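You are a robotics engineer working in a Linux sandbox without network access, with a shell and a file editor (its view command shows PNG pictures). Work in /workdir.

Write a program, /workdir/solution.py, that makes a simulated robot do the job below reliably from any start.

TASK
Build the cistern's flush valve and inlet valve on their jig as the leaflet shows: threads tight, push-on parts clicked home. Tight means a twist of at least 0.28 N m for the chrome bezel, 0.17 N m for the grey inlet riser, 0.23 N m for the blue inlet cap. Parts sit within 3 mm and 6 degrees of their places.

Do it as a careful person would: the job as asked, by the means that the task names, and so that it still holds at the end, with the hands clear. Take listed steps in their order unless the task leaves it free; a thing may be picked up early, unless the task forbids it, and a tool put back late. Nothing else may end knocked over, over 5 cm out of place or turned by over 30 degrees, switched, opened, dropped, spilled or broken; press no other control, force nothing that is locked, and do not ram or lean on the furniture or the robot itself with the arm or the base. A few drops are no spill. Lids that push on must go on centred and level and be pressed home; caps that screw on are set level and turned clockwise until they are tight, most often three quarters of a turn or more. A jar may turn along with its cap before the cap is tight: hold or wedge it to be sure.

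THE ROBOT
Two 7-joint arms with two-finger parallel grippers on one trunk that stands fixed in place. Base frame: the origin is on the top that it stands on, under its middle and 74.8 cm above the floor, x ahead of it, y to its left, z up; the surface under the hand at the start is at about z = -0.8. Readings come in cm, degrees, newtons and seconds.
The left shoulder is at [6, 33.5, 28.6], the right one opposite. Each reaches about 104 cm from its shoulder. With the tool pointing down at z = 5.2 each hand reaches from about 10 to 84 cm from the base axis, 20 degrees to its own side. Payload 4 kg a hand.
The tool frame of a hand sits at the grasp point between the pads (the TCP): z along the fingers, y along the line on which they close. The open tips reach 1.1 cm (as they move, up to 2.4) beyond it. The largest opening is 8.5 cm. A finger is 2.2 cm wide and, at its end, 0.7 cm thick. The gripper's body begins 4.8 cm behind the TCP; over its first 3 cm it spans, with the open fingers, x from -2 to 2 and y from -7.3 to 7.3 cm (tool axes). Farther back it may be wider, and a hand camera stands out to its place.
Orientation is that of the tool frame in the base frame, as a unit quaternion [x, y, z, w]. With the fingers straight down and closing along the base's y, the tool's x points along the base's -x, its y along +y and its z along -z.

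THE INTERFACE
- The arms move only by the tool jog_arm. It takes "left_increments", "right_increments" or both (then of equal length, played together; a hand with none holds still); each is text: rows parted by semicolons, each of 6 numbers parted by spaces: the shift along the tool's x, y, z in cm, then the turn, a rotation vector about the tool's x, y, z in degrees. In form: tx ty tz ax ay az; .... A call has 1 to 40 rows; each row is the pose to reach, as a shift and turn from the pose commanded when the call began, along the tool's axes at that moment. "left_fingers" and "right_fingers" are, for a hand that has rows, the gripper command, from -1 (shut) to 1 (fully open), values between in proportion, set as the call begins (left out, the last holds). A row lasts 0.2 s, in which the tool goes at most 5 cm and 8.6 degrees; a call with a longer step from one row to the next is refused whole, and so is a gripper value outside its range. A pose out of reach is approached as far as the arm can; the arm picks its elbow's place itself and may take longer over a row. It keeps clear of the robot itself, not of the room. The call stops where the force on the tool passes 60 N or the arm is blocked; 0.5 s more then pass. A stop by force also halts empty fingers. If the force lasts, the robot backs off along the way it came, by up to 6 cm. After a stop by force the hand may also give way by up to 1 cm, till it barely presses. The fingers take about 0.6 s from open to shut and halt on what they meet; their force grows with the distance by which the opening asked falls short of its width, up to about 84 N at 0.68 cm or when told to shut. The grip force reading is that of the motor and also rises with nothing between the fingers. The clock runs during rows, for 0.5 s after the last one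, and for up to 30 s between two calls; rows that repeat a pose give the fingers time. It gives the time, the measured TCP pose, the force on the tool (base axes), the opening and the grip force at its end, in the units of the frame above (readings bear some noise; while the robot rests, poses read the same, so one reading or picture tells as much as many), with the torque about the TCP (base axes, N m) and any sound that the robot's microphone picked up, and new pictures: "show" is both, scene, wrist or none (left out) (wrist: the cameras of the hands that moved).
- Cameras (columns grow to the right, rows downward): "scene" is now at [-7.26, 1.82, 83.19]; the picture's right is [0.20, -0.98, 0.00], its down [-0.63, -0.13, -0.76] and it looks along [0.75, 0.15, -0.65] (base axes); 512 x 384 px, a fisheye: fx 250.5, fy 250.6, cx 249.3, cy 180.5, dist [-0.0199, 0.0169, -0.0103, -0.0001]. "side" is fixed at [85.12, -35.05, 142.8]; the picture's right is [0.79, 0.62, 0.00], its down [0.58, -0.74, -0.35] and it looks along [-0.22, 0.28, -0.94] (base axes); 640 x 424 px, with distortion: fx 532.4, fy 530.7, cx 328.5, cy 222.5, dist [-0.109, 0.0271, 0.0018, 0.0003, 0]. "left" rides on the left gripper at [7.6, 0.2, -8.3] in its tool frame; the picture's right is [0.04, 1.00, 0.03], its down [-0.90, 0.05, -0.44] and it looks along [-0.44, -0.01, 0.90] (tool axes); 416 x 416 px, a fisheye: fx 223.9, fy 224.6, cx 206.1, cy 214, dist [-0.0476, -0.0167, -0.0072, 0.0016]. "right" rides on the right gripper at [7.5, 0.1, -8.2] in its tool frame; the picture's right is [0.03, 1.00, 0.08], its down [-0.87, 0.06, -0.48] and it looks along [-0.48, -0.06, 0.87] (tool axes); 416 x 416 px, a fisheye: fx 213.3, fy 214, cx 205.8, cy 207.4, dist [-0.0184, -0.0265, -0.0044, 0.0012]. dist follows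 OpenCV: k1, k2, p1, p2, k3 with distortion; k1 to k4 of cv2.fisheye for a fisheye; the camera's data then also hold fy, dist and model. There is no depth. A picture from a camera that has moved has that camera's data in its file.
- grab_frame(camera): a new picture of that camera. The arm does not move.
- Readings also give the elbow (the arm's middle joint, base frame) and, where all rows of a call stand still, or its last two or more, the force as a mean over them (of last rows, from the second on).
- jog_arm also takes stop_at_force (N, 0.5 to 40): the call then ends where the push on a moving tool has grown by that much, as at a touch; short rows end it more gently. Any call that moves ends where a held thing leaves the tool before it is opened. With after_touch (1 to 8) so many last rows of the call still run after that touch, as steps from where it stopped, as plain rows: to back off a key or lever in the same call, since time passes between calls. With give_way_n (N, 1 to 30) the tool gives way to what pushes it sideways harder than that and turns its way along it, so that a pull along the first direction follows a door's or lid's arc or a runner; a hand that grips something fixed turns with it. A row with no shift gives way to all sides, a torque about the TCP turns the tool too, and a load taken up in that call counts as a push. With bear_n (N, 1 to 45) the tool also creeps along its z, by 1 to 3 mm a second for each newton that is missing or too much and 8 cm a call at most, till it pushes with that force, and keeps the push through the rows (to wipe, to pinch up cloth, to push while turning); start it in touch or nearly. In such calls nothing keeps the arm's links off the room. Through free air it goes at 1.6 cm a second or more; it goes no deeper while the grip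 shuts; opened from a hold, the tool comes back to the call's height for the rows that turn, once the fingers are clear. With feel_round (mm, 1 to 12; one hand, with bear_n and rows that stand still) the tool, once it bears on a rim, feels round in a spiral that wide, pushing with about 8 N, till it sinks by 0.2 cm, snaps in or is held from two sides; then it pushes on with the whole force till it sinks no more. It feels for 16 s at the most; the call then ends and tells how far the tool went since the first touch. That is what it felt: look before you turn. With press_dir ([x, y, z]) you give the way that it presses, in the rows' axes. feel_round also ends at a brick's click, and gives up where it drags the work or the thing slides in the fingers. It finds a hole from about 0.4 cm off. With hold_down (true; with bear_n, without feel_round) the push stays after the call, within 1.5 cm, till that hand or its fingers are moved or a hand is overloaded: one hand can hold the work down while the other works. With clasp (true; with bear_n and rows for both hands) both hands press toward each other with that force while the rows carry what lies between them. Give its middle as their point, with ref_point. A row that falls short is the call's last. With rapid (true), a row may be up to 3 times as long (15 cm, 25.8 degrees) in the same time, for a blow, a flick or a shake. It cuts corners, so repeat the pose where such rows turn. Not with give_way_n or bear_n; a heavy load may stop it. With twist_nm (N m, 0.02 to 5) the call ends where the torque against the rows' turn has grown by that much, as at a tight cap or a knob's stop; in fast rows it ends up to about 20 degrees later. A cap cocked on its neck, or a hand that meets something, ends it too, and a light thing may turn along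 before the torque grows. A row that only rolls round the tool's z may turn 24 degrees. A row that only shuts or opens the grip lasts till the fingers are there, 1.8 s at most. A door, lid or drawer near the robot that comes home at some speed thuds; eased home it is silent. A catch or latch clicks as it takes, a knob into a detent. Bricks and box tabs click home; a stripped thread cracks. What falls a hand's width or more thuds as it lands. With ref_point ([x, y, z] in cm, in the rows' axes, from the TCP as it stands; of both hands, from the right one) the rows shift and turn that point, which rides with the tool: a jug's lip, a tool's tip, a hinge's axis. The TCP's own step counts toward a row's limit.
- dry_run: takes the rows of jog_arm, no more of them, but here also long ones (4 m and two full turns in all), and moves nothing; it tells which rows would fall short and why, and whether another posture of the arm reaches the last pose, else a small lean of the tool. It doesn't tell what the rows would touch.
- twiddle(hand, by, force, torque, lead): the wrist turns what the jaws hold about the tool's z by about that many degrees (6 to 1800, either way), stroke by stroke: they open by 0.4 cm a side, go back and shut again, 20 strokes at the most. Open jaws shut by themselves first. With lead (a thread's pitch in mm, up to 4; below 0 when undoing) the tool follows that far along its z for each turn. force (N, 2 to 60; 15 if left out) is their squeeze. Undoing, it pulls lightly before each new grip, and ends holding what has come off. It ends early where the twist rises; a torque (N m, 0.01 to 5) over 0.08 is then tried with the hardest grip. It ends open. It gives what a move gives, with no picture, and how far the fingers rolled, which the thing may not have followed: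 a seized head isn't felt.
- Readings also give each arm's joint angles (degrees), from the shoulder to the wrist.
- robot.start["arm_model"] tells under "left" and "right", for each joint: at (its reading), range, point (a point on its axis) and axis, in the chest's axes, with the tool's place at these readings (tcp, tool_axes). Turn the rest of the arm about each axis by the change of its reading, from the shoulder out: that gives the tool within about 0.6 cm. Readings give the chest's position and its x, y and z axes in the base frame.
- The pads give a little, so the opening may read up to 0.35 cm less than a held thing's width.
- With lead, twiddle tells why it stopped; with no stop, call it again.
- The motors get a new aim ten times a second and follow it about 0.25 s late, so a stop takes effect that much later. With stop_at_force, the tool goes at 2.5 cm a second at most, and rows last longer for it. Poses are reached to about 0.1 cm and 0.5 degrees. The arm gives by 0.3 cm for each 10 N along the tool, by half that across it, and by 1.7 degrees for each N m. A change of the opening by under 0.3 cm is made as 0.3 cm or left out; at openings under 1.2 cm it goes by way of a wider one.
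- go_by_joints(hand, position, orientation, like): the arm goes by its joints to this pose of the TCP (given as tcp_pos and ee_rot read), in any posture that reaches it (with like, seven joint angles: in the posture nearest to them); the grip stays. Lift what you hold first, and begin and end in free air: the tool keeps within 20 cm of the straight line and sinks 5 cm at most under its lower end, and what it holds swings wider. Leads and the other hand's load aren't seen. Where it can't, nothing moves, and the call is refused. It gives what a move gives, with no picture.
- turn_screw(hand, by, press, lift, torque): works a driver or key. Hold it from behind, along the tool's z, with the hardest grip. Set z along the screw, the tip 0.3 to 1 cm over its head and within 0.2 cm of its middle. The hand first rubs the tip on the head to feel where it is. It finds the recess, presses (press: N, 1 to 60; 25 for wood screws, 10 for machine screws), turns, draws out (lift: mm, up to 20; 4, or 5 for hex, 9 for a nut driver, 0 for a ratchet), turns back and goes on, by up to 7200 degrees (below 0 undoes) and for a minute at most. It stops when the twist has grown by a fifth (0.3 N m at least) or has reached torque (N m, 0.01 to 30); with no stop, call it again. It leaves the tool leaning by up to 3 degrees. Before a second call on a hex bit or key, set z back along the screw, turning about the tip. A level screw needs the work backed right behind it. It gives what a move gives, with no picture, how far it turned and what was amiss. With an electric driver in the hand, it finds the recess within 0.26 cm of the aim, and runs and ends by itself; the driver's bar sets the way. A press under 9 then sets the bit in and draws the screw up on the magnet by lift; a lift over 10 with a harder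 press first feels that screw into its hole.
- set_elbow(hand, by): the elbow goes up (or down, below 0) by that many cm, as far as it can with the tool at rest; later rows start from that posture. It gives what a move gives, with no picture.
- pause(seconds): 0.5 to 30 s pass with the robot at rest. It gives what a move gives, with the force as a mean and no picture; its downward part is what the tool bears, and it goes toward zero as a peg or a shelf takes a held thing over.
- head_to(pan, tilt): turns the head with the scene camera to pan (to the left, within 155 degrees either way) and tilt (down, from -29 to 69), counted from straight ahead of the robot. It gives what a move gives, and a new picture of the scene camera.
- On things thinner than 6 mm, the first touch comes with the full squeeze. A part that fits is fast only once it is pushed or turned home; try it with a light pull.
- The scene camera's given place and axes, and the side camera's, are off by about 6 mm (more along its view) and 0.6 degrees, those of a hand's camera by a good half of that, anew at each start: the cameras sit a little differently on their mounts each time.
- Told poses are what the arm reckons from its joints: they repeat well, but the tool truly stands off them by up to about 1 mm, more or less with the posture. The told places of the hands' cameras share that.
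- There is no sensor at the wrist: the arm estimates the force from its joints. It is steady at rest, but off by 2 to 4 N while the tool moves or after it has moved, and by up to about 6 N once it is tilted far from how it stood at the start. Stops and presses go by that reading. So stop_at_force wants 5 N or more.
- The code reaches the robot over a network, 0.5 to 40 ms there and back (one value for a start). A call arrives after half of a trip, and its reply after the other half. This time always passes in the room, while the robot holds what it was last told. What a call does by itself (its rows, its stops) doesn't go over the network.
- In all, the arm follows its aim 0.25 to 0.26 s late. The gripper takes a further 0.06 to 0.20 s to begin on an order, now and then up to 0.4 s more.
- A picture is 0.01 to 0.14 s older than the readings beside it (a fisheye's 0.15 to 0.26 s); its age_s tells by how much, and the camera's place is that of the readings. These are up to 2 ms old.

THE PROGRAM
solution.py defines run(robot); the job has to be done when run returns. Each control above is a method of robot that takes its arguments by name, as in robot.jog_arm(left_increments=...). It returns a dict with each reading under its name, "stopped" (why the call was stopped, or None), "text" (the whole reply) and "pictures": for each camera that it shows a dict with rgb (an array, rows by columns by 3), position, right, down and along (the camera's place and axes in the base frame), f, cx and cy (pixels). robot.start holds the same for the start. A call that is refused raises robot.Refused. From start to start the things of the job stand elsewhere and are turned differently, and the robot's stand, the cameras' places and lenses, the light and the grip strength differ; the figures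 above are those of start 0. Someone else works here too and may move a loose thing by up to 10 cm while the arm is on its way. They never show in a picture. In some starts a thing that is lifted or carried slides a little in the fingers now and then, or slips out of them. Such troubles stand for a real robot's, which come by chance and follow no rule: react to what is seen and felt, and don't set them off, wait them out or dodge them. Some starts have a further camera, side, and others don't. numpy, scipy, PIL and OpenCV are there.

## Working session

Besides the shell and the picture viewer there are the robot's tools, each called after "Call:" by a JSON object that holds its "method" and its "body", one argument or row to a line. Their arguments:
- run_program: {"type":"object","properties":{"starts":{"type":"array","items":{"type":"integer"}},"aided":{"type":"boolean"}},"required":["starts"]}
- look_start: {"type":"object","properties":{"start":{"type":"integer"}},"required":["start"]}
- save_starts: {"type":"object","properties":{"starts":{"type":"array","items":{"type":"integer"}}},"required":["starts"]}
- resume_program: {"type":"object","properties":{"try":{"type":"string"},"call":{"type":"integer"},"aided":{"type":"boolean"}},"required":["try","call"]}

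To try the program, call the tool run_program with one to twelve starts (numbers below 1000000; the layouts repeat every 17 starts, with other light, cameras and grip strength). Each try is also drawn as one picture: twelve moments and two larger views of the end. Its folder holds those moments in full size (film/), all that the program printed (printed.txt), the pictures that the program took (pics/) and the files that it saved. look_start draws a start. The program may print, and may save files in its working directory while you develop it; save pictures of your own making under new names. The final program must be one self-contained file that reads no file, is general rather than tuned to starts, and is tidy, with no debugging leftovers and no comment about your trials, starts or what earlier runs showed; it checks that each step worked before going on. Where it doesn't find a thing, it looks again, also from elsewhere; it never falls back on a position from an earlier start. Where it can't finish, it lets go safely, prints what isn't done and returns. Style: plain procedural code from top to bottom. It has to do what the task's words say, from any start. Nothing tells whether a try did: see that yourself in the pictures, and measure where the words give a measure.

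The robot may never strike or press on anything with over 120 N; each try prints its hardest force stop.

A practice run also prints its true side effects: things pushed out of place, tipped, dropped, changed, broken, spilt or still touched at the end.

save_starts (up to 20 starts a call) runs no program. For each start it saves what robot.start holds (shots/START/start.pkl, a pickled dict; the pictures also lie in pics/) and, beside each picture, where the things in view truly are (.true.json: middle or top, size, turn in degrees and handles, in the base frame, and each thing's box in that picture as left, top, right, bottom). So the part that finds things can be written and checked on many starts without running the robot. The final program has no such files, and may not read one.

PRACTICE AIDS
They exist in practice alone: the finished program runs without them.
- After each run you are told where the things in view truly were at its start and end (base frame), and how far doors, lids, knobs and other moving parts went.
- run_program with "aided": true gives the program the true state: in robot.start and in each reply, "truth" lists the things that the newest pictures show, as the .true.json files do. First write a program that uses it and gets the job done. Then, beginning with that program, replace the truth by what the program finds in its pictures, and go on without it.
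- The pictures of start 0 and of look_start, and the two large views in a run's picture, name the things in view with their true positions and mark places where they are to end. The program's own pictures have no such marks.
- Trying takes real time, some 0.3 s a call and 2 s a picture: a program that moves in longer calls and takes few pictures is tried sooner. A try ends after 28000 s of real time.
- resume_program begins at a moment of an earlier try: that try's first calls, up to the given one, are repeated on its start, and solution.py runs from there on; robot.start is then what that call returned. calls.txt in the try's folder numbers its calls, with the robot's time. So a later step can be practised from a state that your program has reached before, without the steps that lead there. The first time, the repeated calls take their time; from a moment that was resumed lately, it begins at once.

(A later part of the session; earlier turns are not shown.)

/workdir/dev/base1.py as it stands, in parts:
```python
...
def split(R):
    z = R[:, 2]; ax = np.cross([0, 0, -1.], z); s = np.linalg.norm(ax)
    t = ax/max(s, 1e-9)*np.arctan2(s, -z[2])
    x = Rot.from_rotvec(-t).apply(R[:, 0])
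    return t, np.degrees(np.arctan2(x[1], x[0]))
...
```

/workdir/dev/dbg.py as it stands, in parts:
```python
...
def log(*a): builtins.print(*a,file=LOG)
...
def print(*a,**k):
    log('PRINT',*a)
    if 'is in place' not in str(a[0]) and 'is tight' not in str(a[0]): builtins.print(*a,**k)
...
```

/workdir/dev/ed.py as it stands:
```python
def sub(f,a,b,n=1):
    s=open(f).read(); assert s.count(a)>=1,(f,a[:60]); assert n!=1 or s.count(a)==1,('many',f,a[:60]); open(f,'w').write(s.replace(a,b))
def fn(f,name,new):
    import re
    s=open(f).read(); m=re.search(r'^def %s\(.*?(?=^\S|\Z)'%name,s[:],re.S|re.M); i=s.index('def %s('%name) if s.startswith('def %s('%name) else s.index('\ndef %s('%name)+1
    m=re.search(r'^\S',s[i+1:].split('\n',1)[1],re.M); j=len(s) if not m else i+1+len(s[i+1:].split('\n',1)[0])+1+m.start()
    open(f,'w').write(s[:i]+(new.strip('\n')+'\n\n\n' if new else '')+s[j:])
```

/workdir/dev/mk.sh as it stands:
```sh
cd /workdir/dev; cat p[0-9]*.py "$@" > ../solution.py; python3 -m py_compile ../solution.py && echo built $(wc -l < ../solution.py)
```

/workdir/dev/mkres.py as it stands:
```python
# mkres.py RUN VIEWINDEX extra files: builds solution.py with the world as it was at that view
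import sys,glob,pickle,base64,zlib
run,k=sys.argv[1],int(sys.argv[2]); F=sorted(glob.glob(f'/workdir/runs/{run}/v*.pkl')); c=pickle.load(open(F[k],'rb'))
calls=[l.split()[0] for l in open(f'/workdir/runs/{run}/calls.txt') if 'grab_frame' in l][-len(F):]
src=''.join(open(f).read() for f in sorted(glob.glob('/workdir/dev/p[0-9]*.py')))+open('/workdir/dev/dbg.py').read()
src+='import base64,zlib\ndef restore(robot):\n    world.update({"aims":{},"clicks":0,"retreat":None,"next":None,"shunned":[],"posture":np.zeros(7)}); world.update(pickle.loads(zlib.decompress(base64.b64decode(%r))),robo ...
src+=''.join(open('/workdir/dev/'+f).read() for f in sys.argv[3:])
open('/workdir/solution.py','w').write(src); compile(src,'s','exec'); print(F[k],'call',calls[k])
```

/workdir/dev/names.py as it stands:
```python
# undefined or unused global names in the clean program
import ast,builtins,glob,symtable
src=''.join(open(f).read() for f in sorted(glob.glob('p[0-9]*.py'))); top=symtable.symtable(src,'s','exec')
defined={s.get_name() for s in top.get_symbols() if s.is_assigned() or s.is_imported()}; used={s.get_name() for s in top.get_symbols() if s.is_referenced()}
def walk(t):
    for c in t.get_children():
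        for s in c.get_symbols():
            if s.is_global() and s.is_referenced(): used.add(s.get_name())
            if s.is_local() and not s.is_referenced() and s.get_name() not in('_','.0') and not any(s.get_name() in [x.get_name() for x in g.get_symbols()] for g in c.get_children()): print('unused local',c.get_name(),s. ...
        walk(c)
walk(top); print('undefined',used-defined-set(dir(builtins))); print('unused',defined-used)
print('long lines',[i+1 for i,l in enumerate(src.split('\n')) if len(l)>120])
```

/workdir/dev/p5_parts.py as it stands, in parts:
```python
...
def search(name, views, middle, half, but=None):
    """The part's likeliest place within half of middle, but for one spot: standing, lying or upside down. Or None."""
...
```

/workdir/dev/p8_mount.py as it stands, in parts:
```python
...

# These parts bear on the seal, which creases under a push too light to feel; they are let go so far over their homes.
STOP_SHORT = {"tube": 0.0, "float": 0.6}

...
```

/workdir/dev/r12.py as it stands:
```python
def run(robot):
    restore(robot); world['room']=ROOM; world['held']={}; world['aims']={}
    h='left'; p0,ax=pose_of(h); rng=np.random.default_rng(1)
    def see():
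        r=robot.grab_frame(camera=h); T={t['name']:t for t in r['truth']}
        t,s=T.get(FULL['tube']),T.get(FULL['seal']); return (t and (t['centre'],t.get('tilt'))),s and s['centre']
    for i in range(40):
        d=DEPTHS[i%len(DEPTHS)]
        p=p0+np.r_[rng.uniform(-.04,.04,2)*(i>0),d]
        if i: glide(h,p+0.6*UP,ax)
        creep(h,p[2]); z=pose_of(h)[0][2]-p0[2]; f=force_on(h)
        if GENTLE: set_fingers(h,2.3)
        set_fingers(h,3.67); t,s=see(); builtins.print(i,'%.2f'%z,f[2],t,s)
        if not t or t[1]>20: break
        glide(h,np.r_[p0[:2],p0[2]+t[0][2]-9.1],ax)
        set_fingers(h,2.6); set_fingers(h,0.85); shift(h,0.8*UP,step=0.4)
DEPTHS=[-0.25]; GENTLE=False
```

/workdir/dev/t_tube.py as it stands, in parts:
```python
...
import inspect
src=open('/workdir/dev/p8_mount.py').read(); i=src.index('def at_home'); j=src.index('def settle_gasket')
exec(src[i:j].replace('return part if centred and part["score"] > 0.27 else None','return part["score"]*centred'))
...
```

```bash
cd /workdir/dev && sed -i 's/^DEPTHS=.*/DEPTHS=[-0.12]+[0.0,0.04,0.1]*13; GENTLE=False/; s/t,s=see(); builtins.print(i,.*/t,s=see(); builtins.print("%d:%.2f,%.0fN,%s,%s"%(i,z,f[2],t and t[0][2],t and t[1]),end=" ")/' r12.py && python3 mkres.py 060_start1057 38 r12.py
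```

```text
/workdir/runs/060_start1057/v038_putin-tube.pkl call 262
```

Call:
{"method": "resume_program", "body": {
  "try": "060_start1057",
  "call": 279,
  "aided": true
}}

```text
start 1057: the program ran to its end; ended at 467 s after 58 calls; force stops 0; side effects: none; picture: runs/064_start1057/film.png
truly, at the start (base frame, cm): black base gasket middle [17.8, -11.6, 0.1]; red flush seal middle [45.9, -4.0, 0.1]; white overflow tube middle [25.3, -14.3, 4.8], turned -117.0 degrees; blue float middle [58.7, 18.3, 1.5], turned 134.0 degrees; green centre button middle [30.0, -9.7, 2.9], turned 168.0 degrees; black float cup middle [23.6, 31.7, 1.7], turned -77.0 degrees; yellow inlet filter middle [53.5, -32.0, 1.3], turned -53.0 degrees; orange diaphragm middle [23.0, -16.4, 0.1], turned 75.0 degrees; grey valve seat middle [20.0, -1.5, 1.9], turned -162.0 degrees; white valve tower middle [42.9, 37.1, 2.6], turned -46.0 degrees; chrome bezel middle [25.2, 4.9, 0.8], turned -18.0 degrees; teal ring button middle [13.2, 8.8, 0.4], turned 30.0 degrees; grey inlet riser middle [44.3, -29.3, 8.2], turned -90.0 degrees; blue inlet cap middle [47.1, -45.8, 1.3], turned 73.0 degrees; leaflet middle [59.7, -7.6, 12.2], turned -95.0 degrees
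truly, at the end (base frame, cm): black base gasket middle [33.8, -2.7, 3.4]; red flush seal middle [33.7, -2.7, 5.1]; white overflow tube middle [32.1, 5.6, 1.1], turned -25.0 degrees; blue float middle [58.7, 18.3, 1.5], turned 134.0 degrees; green centre button middle [30.0, -9.7, 2.9], turned 168.0 degrees; black float cup middle [23.6, 31.7, 1.7], turned -77.0 degrees; yellow inlet filter middle [53.5, -32.0, 1.3], turned -53.0 degrees; orange diaphragm middle [23.0, -16.4, 0.1], turned 75.0 degrees; grey valve seat middle [33.7, -2.8, 3.2], turned -126.0 degrees; white valve tower middle [42.9, 37.1, 2.6], turned -46.0 degrees; chrome bezel middle [25.2, 5.0, 0.8], turned -17.0 degrees; teal ring button middle [13.2, 8.8, 0.4], turned 30.0 degrees; grey inlet riser middle [44.3, -29.3, 8.2], turned -90.0 degrees; blue inlet cap middle [47.1, -45.8, 1.3], turned 73.0 degrees; leaflet middle [59.7, -7.6, 12.2], turned -95.0 degrees
0:-0.09,9N,9.1,0 1:0.03,1N,9.1,0 2:0.04,1N,9.1,0 3:0.12,1N,9.1,0 4:-0.01,0N,9.1,0 5:0.05,1N,1.1,95
```

```bash
cd /workdir/dev && sed -i 's/^DEPTHS=.*/DEPTHS=[0.0,0.04,0.08]; GENTLE=True/' r12.py && python3 mkres.py 060_start1057 38 r12.py
```

```text
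/workdir/runs/060_start1057/v038_putin-tube.pkl call 262
```

Call:
{"method": "resume_program", "body": {
  "try": "060_start1057",
  "call": 279,
  "aided": true
}}

```text
start 1057: the program ran to its end; ended at 423 s after 3 calls; force stops 0; side effects: none; picture: runs/065_start1057/film.png
truly, at the start (base frame, cm): black base gasket middle [17.8, -11.6, 0.1]; red flush seal middle [45.9, -4.0, 0.1]; white overflow tube middle [25.3, -14.3, 4.8], turned -117.0 degrees; blue float middle [58.7, 18.3, 1.5], turned 134.0 degrees; green centre button middle [30.0, -9.7, 2.9], turned 168.0 degrees; black float cup middle [23.6, 31.7, 1.7], turned -77.0 degrees; yellow inlet filter middle [53.5, -32.0, 1.3], turned -53.0 degrees; orange diaphragm middle [23.0, -16.4, 0.1], turned 75.0 degrees; grey valve seat middle [20.0, -1.5, 1.9], turned -162.0 degrees; white valve tower middle [42.9, 37.1, 2.6], turned -46.0 degrees; chrome bezel middle [25.2, 4.9, 0.8], turned -18.0 degrees; teal ring button middle [13.2, 8.8, 0.4], turned 30.0 degrees; grey inlet riser middle [44.3, -29.3, 8.2], turned -90.0 degrees; blue inlet cap middle [47.1, -45.8, 1.3], turned 73.0 degrees; leaflet middle [59.7, -7.6, 12.2], turned -95.0 degrees
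truly, at the end (base frame, cm): black base gasket middle [33.8, -2.7, 3.4]; red flush seal middle [33.7, -2.7, 5.1]; white overflow tube middle [24.5, 0.0, 1.1], turned 99.0 degrees; blue float middle [58.7, 18.3, 1.5], turned 134.0 degrees; green centre button middle [30.0, -9.7, 2.9], turned 168.0 degrees; black float cup middle [23.6, 31.7, 1.7], turned -77.0 degrees; yellow inlet filter middle [53.5, -32.0, 1.3], turned -53.0 degrees; orange diaphragm middle [23.0, -16.4, 0.1], turned 75.0 degrees; grey valve seat middle [33.7, -2.8, 3.2], turned -126.0 degrees; white valve tower middle [42.9, 37.1, 2.6], turned -46.0 degrees; chrome bezel middle [25.2, 4.9, 0.8], turned -18.0 degrees; teal ring button middle [13.2, 8.8, 0.4], turned 30.0 degrees; grey inlet riser middle [44.3, -29.3, 8.2], turned -90.0 degrees; blue inlet cap middle [47.1, -45.8, 1.3], turned 73.0 degrees; leaflet middle [59.7, -7.6, 12.2], turned -95.0 degrees
0:0.00,0N,1.1,95
```

```bash
cd /workdir/dev && sed -i 's/^DEPTHS=.*/DEPTHS=[-0.13]; GENTLE=False/' r12.py && python3 mkres.py 060_start1057 38 r12.py
```

```text
/workdir/runs/060_start1057/v038_putin-tube.pkl call 262
```

Call:
{"method": "resume_program", "body": {
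  "try": "060_start1057",
  "call": 279,
  "aided": true
}}

```text
start 1057: the program ran to its end; ended at 767 s after 430 calls; force stops 0; side effects: cw overflow is still touched; picture: runs/066_start1057/film.png
truly, at the start (base frame, cm): black base gasket middle [17.8, -11.6, 0.1]; red flush seal middle [45.9, -4.0, 0.1]; white overflow tube middle [25.3, -14.3, 4.8], turned -117.0 degrees; blue float middle [58.7, 18.3, 1.5], turned 134.0 degrees; green centre button middle [30.0, -9.7, 2.9], turned 168.0 degrees; black float cup middle [23.6, 31.7, 1.7], turned -77.0 degrees; yellow inlet filter middle [53.5, -32.0, 1.3], turned -53.0 degrees; orange diaphragm middle [23.0, -16.4, 0.1], turned 75.0 degrees; grey valve seat middle [20.0, -1.5, 1.9], turned -162.0 degrees; white valve tower middle [42.9, 37.1, 2.6], turned -46.0 degrees; chrome bezel middle [25.2, 4.9, 0.8], turned -18.0 degrees; teal ring button middle [13.2, 8.8, 0.4], turned 30.0 degrees; grey inlet riser middle [44.3, -29.3, 8.2], turned -90.0 degrees; blue inlet cap middle [47.1, -45.8, 1.3], turned 73.0 degrees; leaflet middle [59.7, -7.6, 12.2], turned -95.0 degrees
truly, at the end (base frame, cm): black base gasket middle [33.8, -2.7, 3.4]; red flush seal middle [33.7, -2.9, 5.1]; white overflow tube middle [33.7, -2.8, 9.9], turned -31.0 degrees; blue float middle [58.7, 18.3, 1.5], turned 134.0 degrees; green centre button middle [30.0, -9.7, 2.9], turned 168.0 degrees; black float cup middle [23.6, 31.7, 1.7], turned -77.0 degrees; yellow inlet filter middle [53.5, -32.0, 1.3], turned -53.0 degrees; orange diaphragm middle [23.0, -16.4, 0.1], turned 75.0 degrees; grey valve seat middle [33.7, -2.8, 3.2], turned -126.0 degrees; white valve tower middle [42.9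, 37.1, 2.6], turned -46.0 degrees; chrome bezel middle [25.2, 4.9, 0.8], turned -18.0 degrees; teal ring button middle [13.2, 8.8, 0.4], turned 30.0 degrees; grey inlet riser middle [44.3, -29.3, 8.2], turned -90.0 degrees; blue inlet cap middle [47.1, -45.8, 1.3], turned 73.0 degrees; leaflet middle [59.7, -7.6, 12.2], turned -95.0 degrees
0:-0.09,9N,9.1,0 1:0.03,4N,9.1,0 2:-0.04,4N,9.1,0 3:-0.02,2N,9.1,0 4:0.01,4N,9.1,0 5:-0.02,3N,9.1,0 6:-0.01,4N,9.1,0 7:-0.05,4N,9.1,0 8:-0.08,2N,9.1,0 9:-0.09,1N,9.1,0 10:-0.16,1N,9.1,0 11:0.00,2N,9.1,0 12:-0.04,2N,9.1,0 13:0.00,3N,9.1,0 14:-0.08,2N,9.1,0 15:0.58,5N,9.1,0 16:-0.02,1N,9.1,0 17:-0.03,2N,9.1,0 18:-0.03,2N,9.1,0 19:-0.04,3N,9.1,0 20:-0.13,-1N,9.1,0 21:0.61,6N,9.1,0 22:-0.04,2N,9.1,0 23:-0.04,4N,9.1,0 24:-0.02,3N,9.1,0 25:-0.13,1N,9.1,0 26:-0.03,3N,9.1,0 27:0.03,4N,9.1,0 28:0.00,3N,9.1,0 29:-0.05,4N,9.1,0 30:-0.06,1N,9.1,0 31:-0.05,3N,9.1,0 32:-0.02,2N,9.1,0 33:-0.02,2N,9.1,0 34:-0.04,4N,9.1,0 35:-0.02,1N,9.1,0 36:-0.03,1N,9.1,0 37:-0.04,1N,9.1,0 38:-0.03,3N,9.1,0 39:-0.11,0N,9.1,0
```

```bash
cd /workdir/runs && python3 - <<'E'
import glob,re
for f in sorted(glob.glob('0[3-6]*/log.txt')):
    L=open(f).read().split('\n'); cur=None; out=[]
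    for i,l in enumerate(L):
        if l.startswith(' home '): cur=l.split()[1]
        if cur=='tube' and 'back_off<put_in' in l:
            s=''
            for k in (i-3,i-2,i-1):
                m=re.search(r'd\[([^\]]*)\] F \[([^\]]*)\]',L[k])
                if m: s+=' %.2f/%.1fN'%(float(m[1].split()[2]),float(m[2].split()[2]))
            out.append(s)
    if out: print(f[:14],' |'.join(out))
E
```

```text
030_start0/log  -0.02/0.2N -0.08/1.6N -0.04/3.9N
030_start1/log  0.22/-0.9N 0.08/-1.0N 0.03/2.2N
030_start14/lo  0.11/-1.2N 0.01/-0.9N -0.01/2.4N
030_start4/log  0.14/0.6N -0.01/0.2N -0.04/3.5N
030_start5/log  0.13/-0.2N 0.05/0.1N 0.01/4.3N
030_start7/log  0.14/-2.1N 0.02/0.6N 0.01/0.6N
032_start170/l  0.09/0.6N 0.02/0.6N -0.00/1.7N
032_start173/l  0.12/1.1N -0.00/1.5N 0.07/7.0N
032_start176/l  0.05/-0.4N 0.02/1.8N 0.00/4.3N
032_start178/l  0.07/-0.4N -0.03/1.3N 0.01/4.4N
032_start179/l  0.02/1.2N 0.01/1.7N -0.05/4.0N
032_start180/l  0.05/0.5N -0.03/1.6N -0.04/4.2N
032_start181/l  0.05/-1.2N 0.00/0.8N 0.02/4.7N
032_start182/l  0.01/3.1N -0.07/1.9N -0.01/4.5N
032_start183/l  0.08/-2.9N -0.05/-2.0N -0.01/5.3N
032_start185/l  0.04/0.8N -0.01/2.2N 0.03/2.6N
032_start186/l  -0.01/0.7N -0.17/2.5N -0.06/6.1N
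033_start187/l  0.07/0.4N -0.02/2.4N -0.02/3.4N
033_start188/l  0.03/1.5N 0.00/0.8N -0.02/5.7N
033_start189/l  0.06/0.2N -0.04/0.5N -0.03/2.2N
033_start191/l  0.05/0.3N -0.05/0.9N -0.01/2.2N
033_start192/l  0.14/-0.9N -0.00/-1.1N -0.04/1.6N
033_start193/l  0.11/-2.1N -0.01/-1.7N -0.03/1.9N
033_start194/l  0.05/0.1N 0.03/1.7N -0.01/4.8N
033_start197/l  0.07/2.8N -0.04/4.5N -0.09/5.8N
033_start199/l  0.21/1.5N 0.07/1.5N 0.04/3.0N
033_start200/l  0.09/1.3N 0.01/4.1N -0.06/4.9N
033_start201/l  0.08/2.1N 0.02/2.6N -0.01/4.8N
033_start202/l  0.13/-1.1N 0.01/0.0N -0.03/2.9N
040_start1003/  0.15/1.5N -0.01/3.0N 0.01/3.5N
040_start1005/  0.06/-3.7N 0.01/-1.8N -0.01/1.8N
040_start1006/  0.06/1.3N 0.03/2.9N 0.08/7.6N
040_start1008/  0.14/-0.5N -0.00/0.5N 0.01/4.6N
040_start1009/  0.09/0.1N 0.03/0.9N 0.01/3.7N
040_start1010/  -0.00/2.9N -0.10/3.9N -0.18/4.5N
040_start1011/  -0.02/3.9N -0.17/4.1N -0.05/7.7N
040_start1012/  0.06/-0.5N -0.02/-0.3N -0.01/3.7N
040_start1013/  -0.04/-0.6N -0.15/-1.2N -0.04/2.6N
040_start1014/  0.11/1.2N 0.02/3.5N 0.04/7.3N
041_start1007/  0.10/-0.4N 0.02/0.9N -0.01/4.0N
043_start1007/  0.12/1.0N -0.00/1.1N -0.00/4.0N
044_start1015/  0.05/1.2N -0.04/1.4N -0.02/6.3N
044_start1016/  0.04/-0.3N -0.03/0.6N -0.06/4.4N
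044_start1017/  0.16/2.9N -0.03/2.4N -0.01/7.0N
044_start1018/  0.14/1.3N -0.01/3.3N 0.01/4.6N
044_start1019/  0.11/-1.8N 0.02/0.6N -0.07/0.3N
044_start1020/  0.01/-0.6N -0.10/2.3N -0.19/2.4N
044_start1021/  0.07/-0.8N -0.04/2.1N -0.03/5.6N
044_start1022/  0.11/2.7N 0.03/4.2N -0.01/6.1N
044_start1023/  0.14/0.0N 0.05/0.5N 0.02/1.8N
044_start1024/  0.11/0.2N 0.01/0.8N 0.00/2.5N
044_start1025/  0.05/0.3N -0.00/2.5N -0.01/4.8N
044_start1026/  0.20/1.3N -0.02/1.2N -0.03/2.3N
053_start1027/  0.03/1.6N -0.12/2.7N -0.05/6.6N
053_start1028/  0.05/0.2N 0.01/1.7N -0.08/3.1N
053_start1029/  0.09/-0.1N -0.00/0.9N -0.00/4.2N
053_start1030/  -0.06/-0.2N -0.18/3.5N -0.06/7.5N
053_start1031/  0.13/0.4N 0.01/1.8N 0.02/4.7N
053_start1032/  0.06/1.2N -0.03/2.7N -0.05/4.0N
053_start1033/  0.08/-1.3N -0.01/1.1N 0.09/4.9N
053_start1034/  0.13/1.4N 0.03/2.2N 0.00/5.0N
053_start1035/  0.11/-0.8N 0.03/0.7N -0.01/3.6N
053_start1036/  0.12/-0.4N -0.02/1.9N -0.03/3.1N
053_start1037/  0.12/0.4N -0.01/0.3N -0.03/2.6N
053_start1038/  0.06/1.6N -0.01/4.6N -0.09/4.8N
056_start1044/  0.04/-0.6N -0.01/0.4N -0.04/1.3N
056_start1045/  0.04/2.5N -0.00/3.5N -0.05/4.1N
056_start1049/  0.05/-2.6N -0.07/-2.4N -0.02/1.6N
060_start1051/  0.27/0.4N 0.15/0.7N 0.01/0.9N
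060_start1052/  0.27/1.7N 0.14/1.3N 0.01/1.6N
060_start1054/  0.27/0.1N 0.13/0.4N 0.04/0.4N
060_start1055/  0.18/2.2N 0.07/2.9N -0.01/3.2N
060_start1056/  0.17/0.5N 0.10/0.5N 0.00/1.2N
060_start1057/  0.21/0.9N 0.08/1.1N -0.03/0.4N | 0.31/0.6N 0.12/0.5N -0.00/0.5N
060_start1058/  0.25/1.5N 0.12/1.6N 0.01/1.8N
060_start1059/  0.30/1.0N 0.12/1.0N 0.04/1.3N
060_start1060/  0.29/1.9N 0.06/2.1N 0.05/2.5N
060_start1061/  0.19/0.5N 0.08/0.7N -0.05/0.4N
060_start1062/  0.19/1.1N 0.12/0.8N 0.01/1.1N
```

```bash
cd /workdir/dev && python3 - <<'E'
from ed import *
sub('p8_mount.py','''# These parts bear on the seal, which creases under a push too light to feel; they are let go so far over their homes.
STOP_SHORT = {"tube": 0.0, "float": 0.6}''','''# These parts bear on the seal, which creases under a push too light to feel, so they go no lower than this
# over their homes. The tube has to touch the seal as it is let go, or it may bounce out.
LOWEST = {"tube": -0.16, "float": 0.6}''')
sub('p8_mount.py','STOP_SHORT','LOWEST',0)
E
sh mk.sh; python3 names.py | tail -3; grep -n "LOWEST" ../solution.py
```

```text
built 2184
undefined set()
unused {'run'}
long lines []
1674:LOWEST = {"tube": -0.16, "float": 0.6}
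1715:    stages = ((entry - 0.5, 0.15), (1.0, 0.3), (LOWEST.get(name, -0.6), 0.15))
1720:            if name in LOWEST:
```

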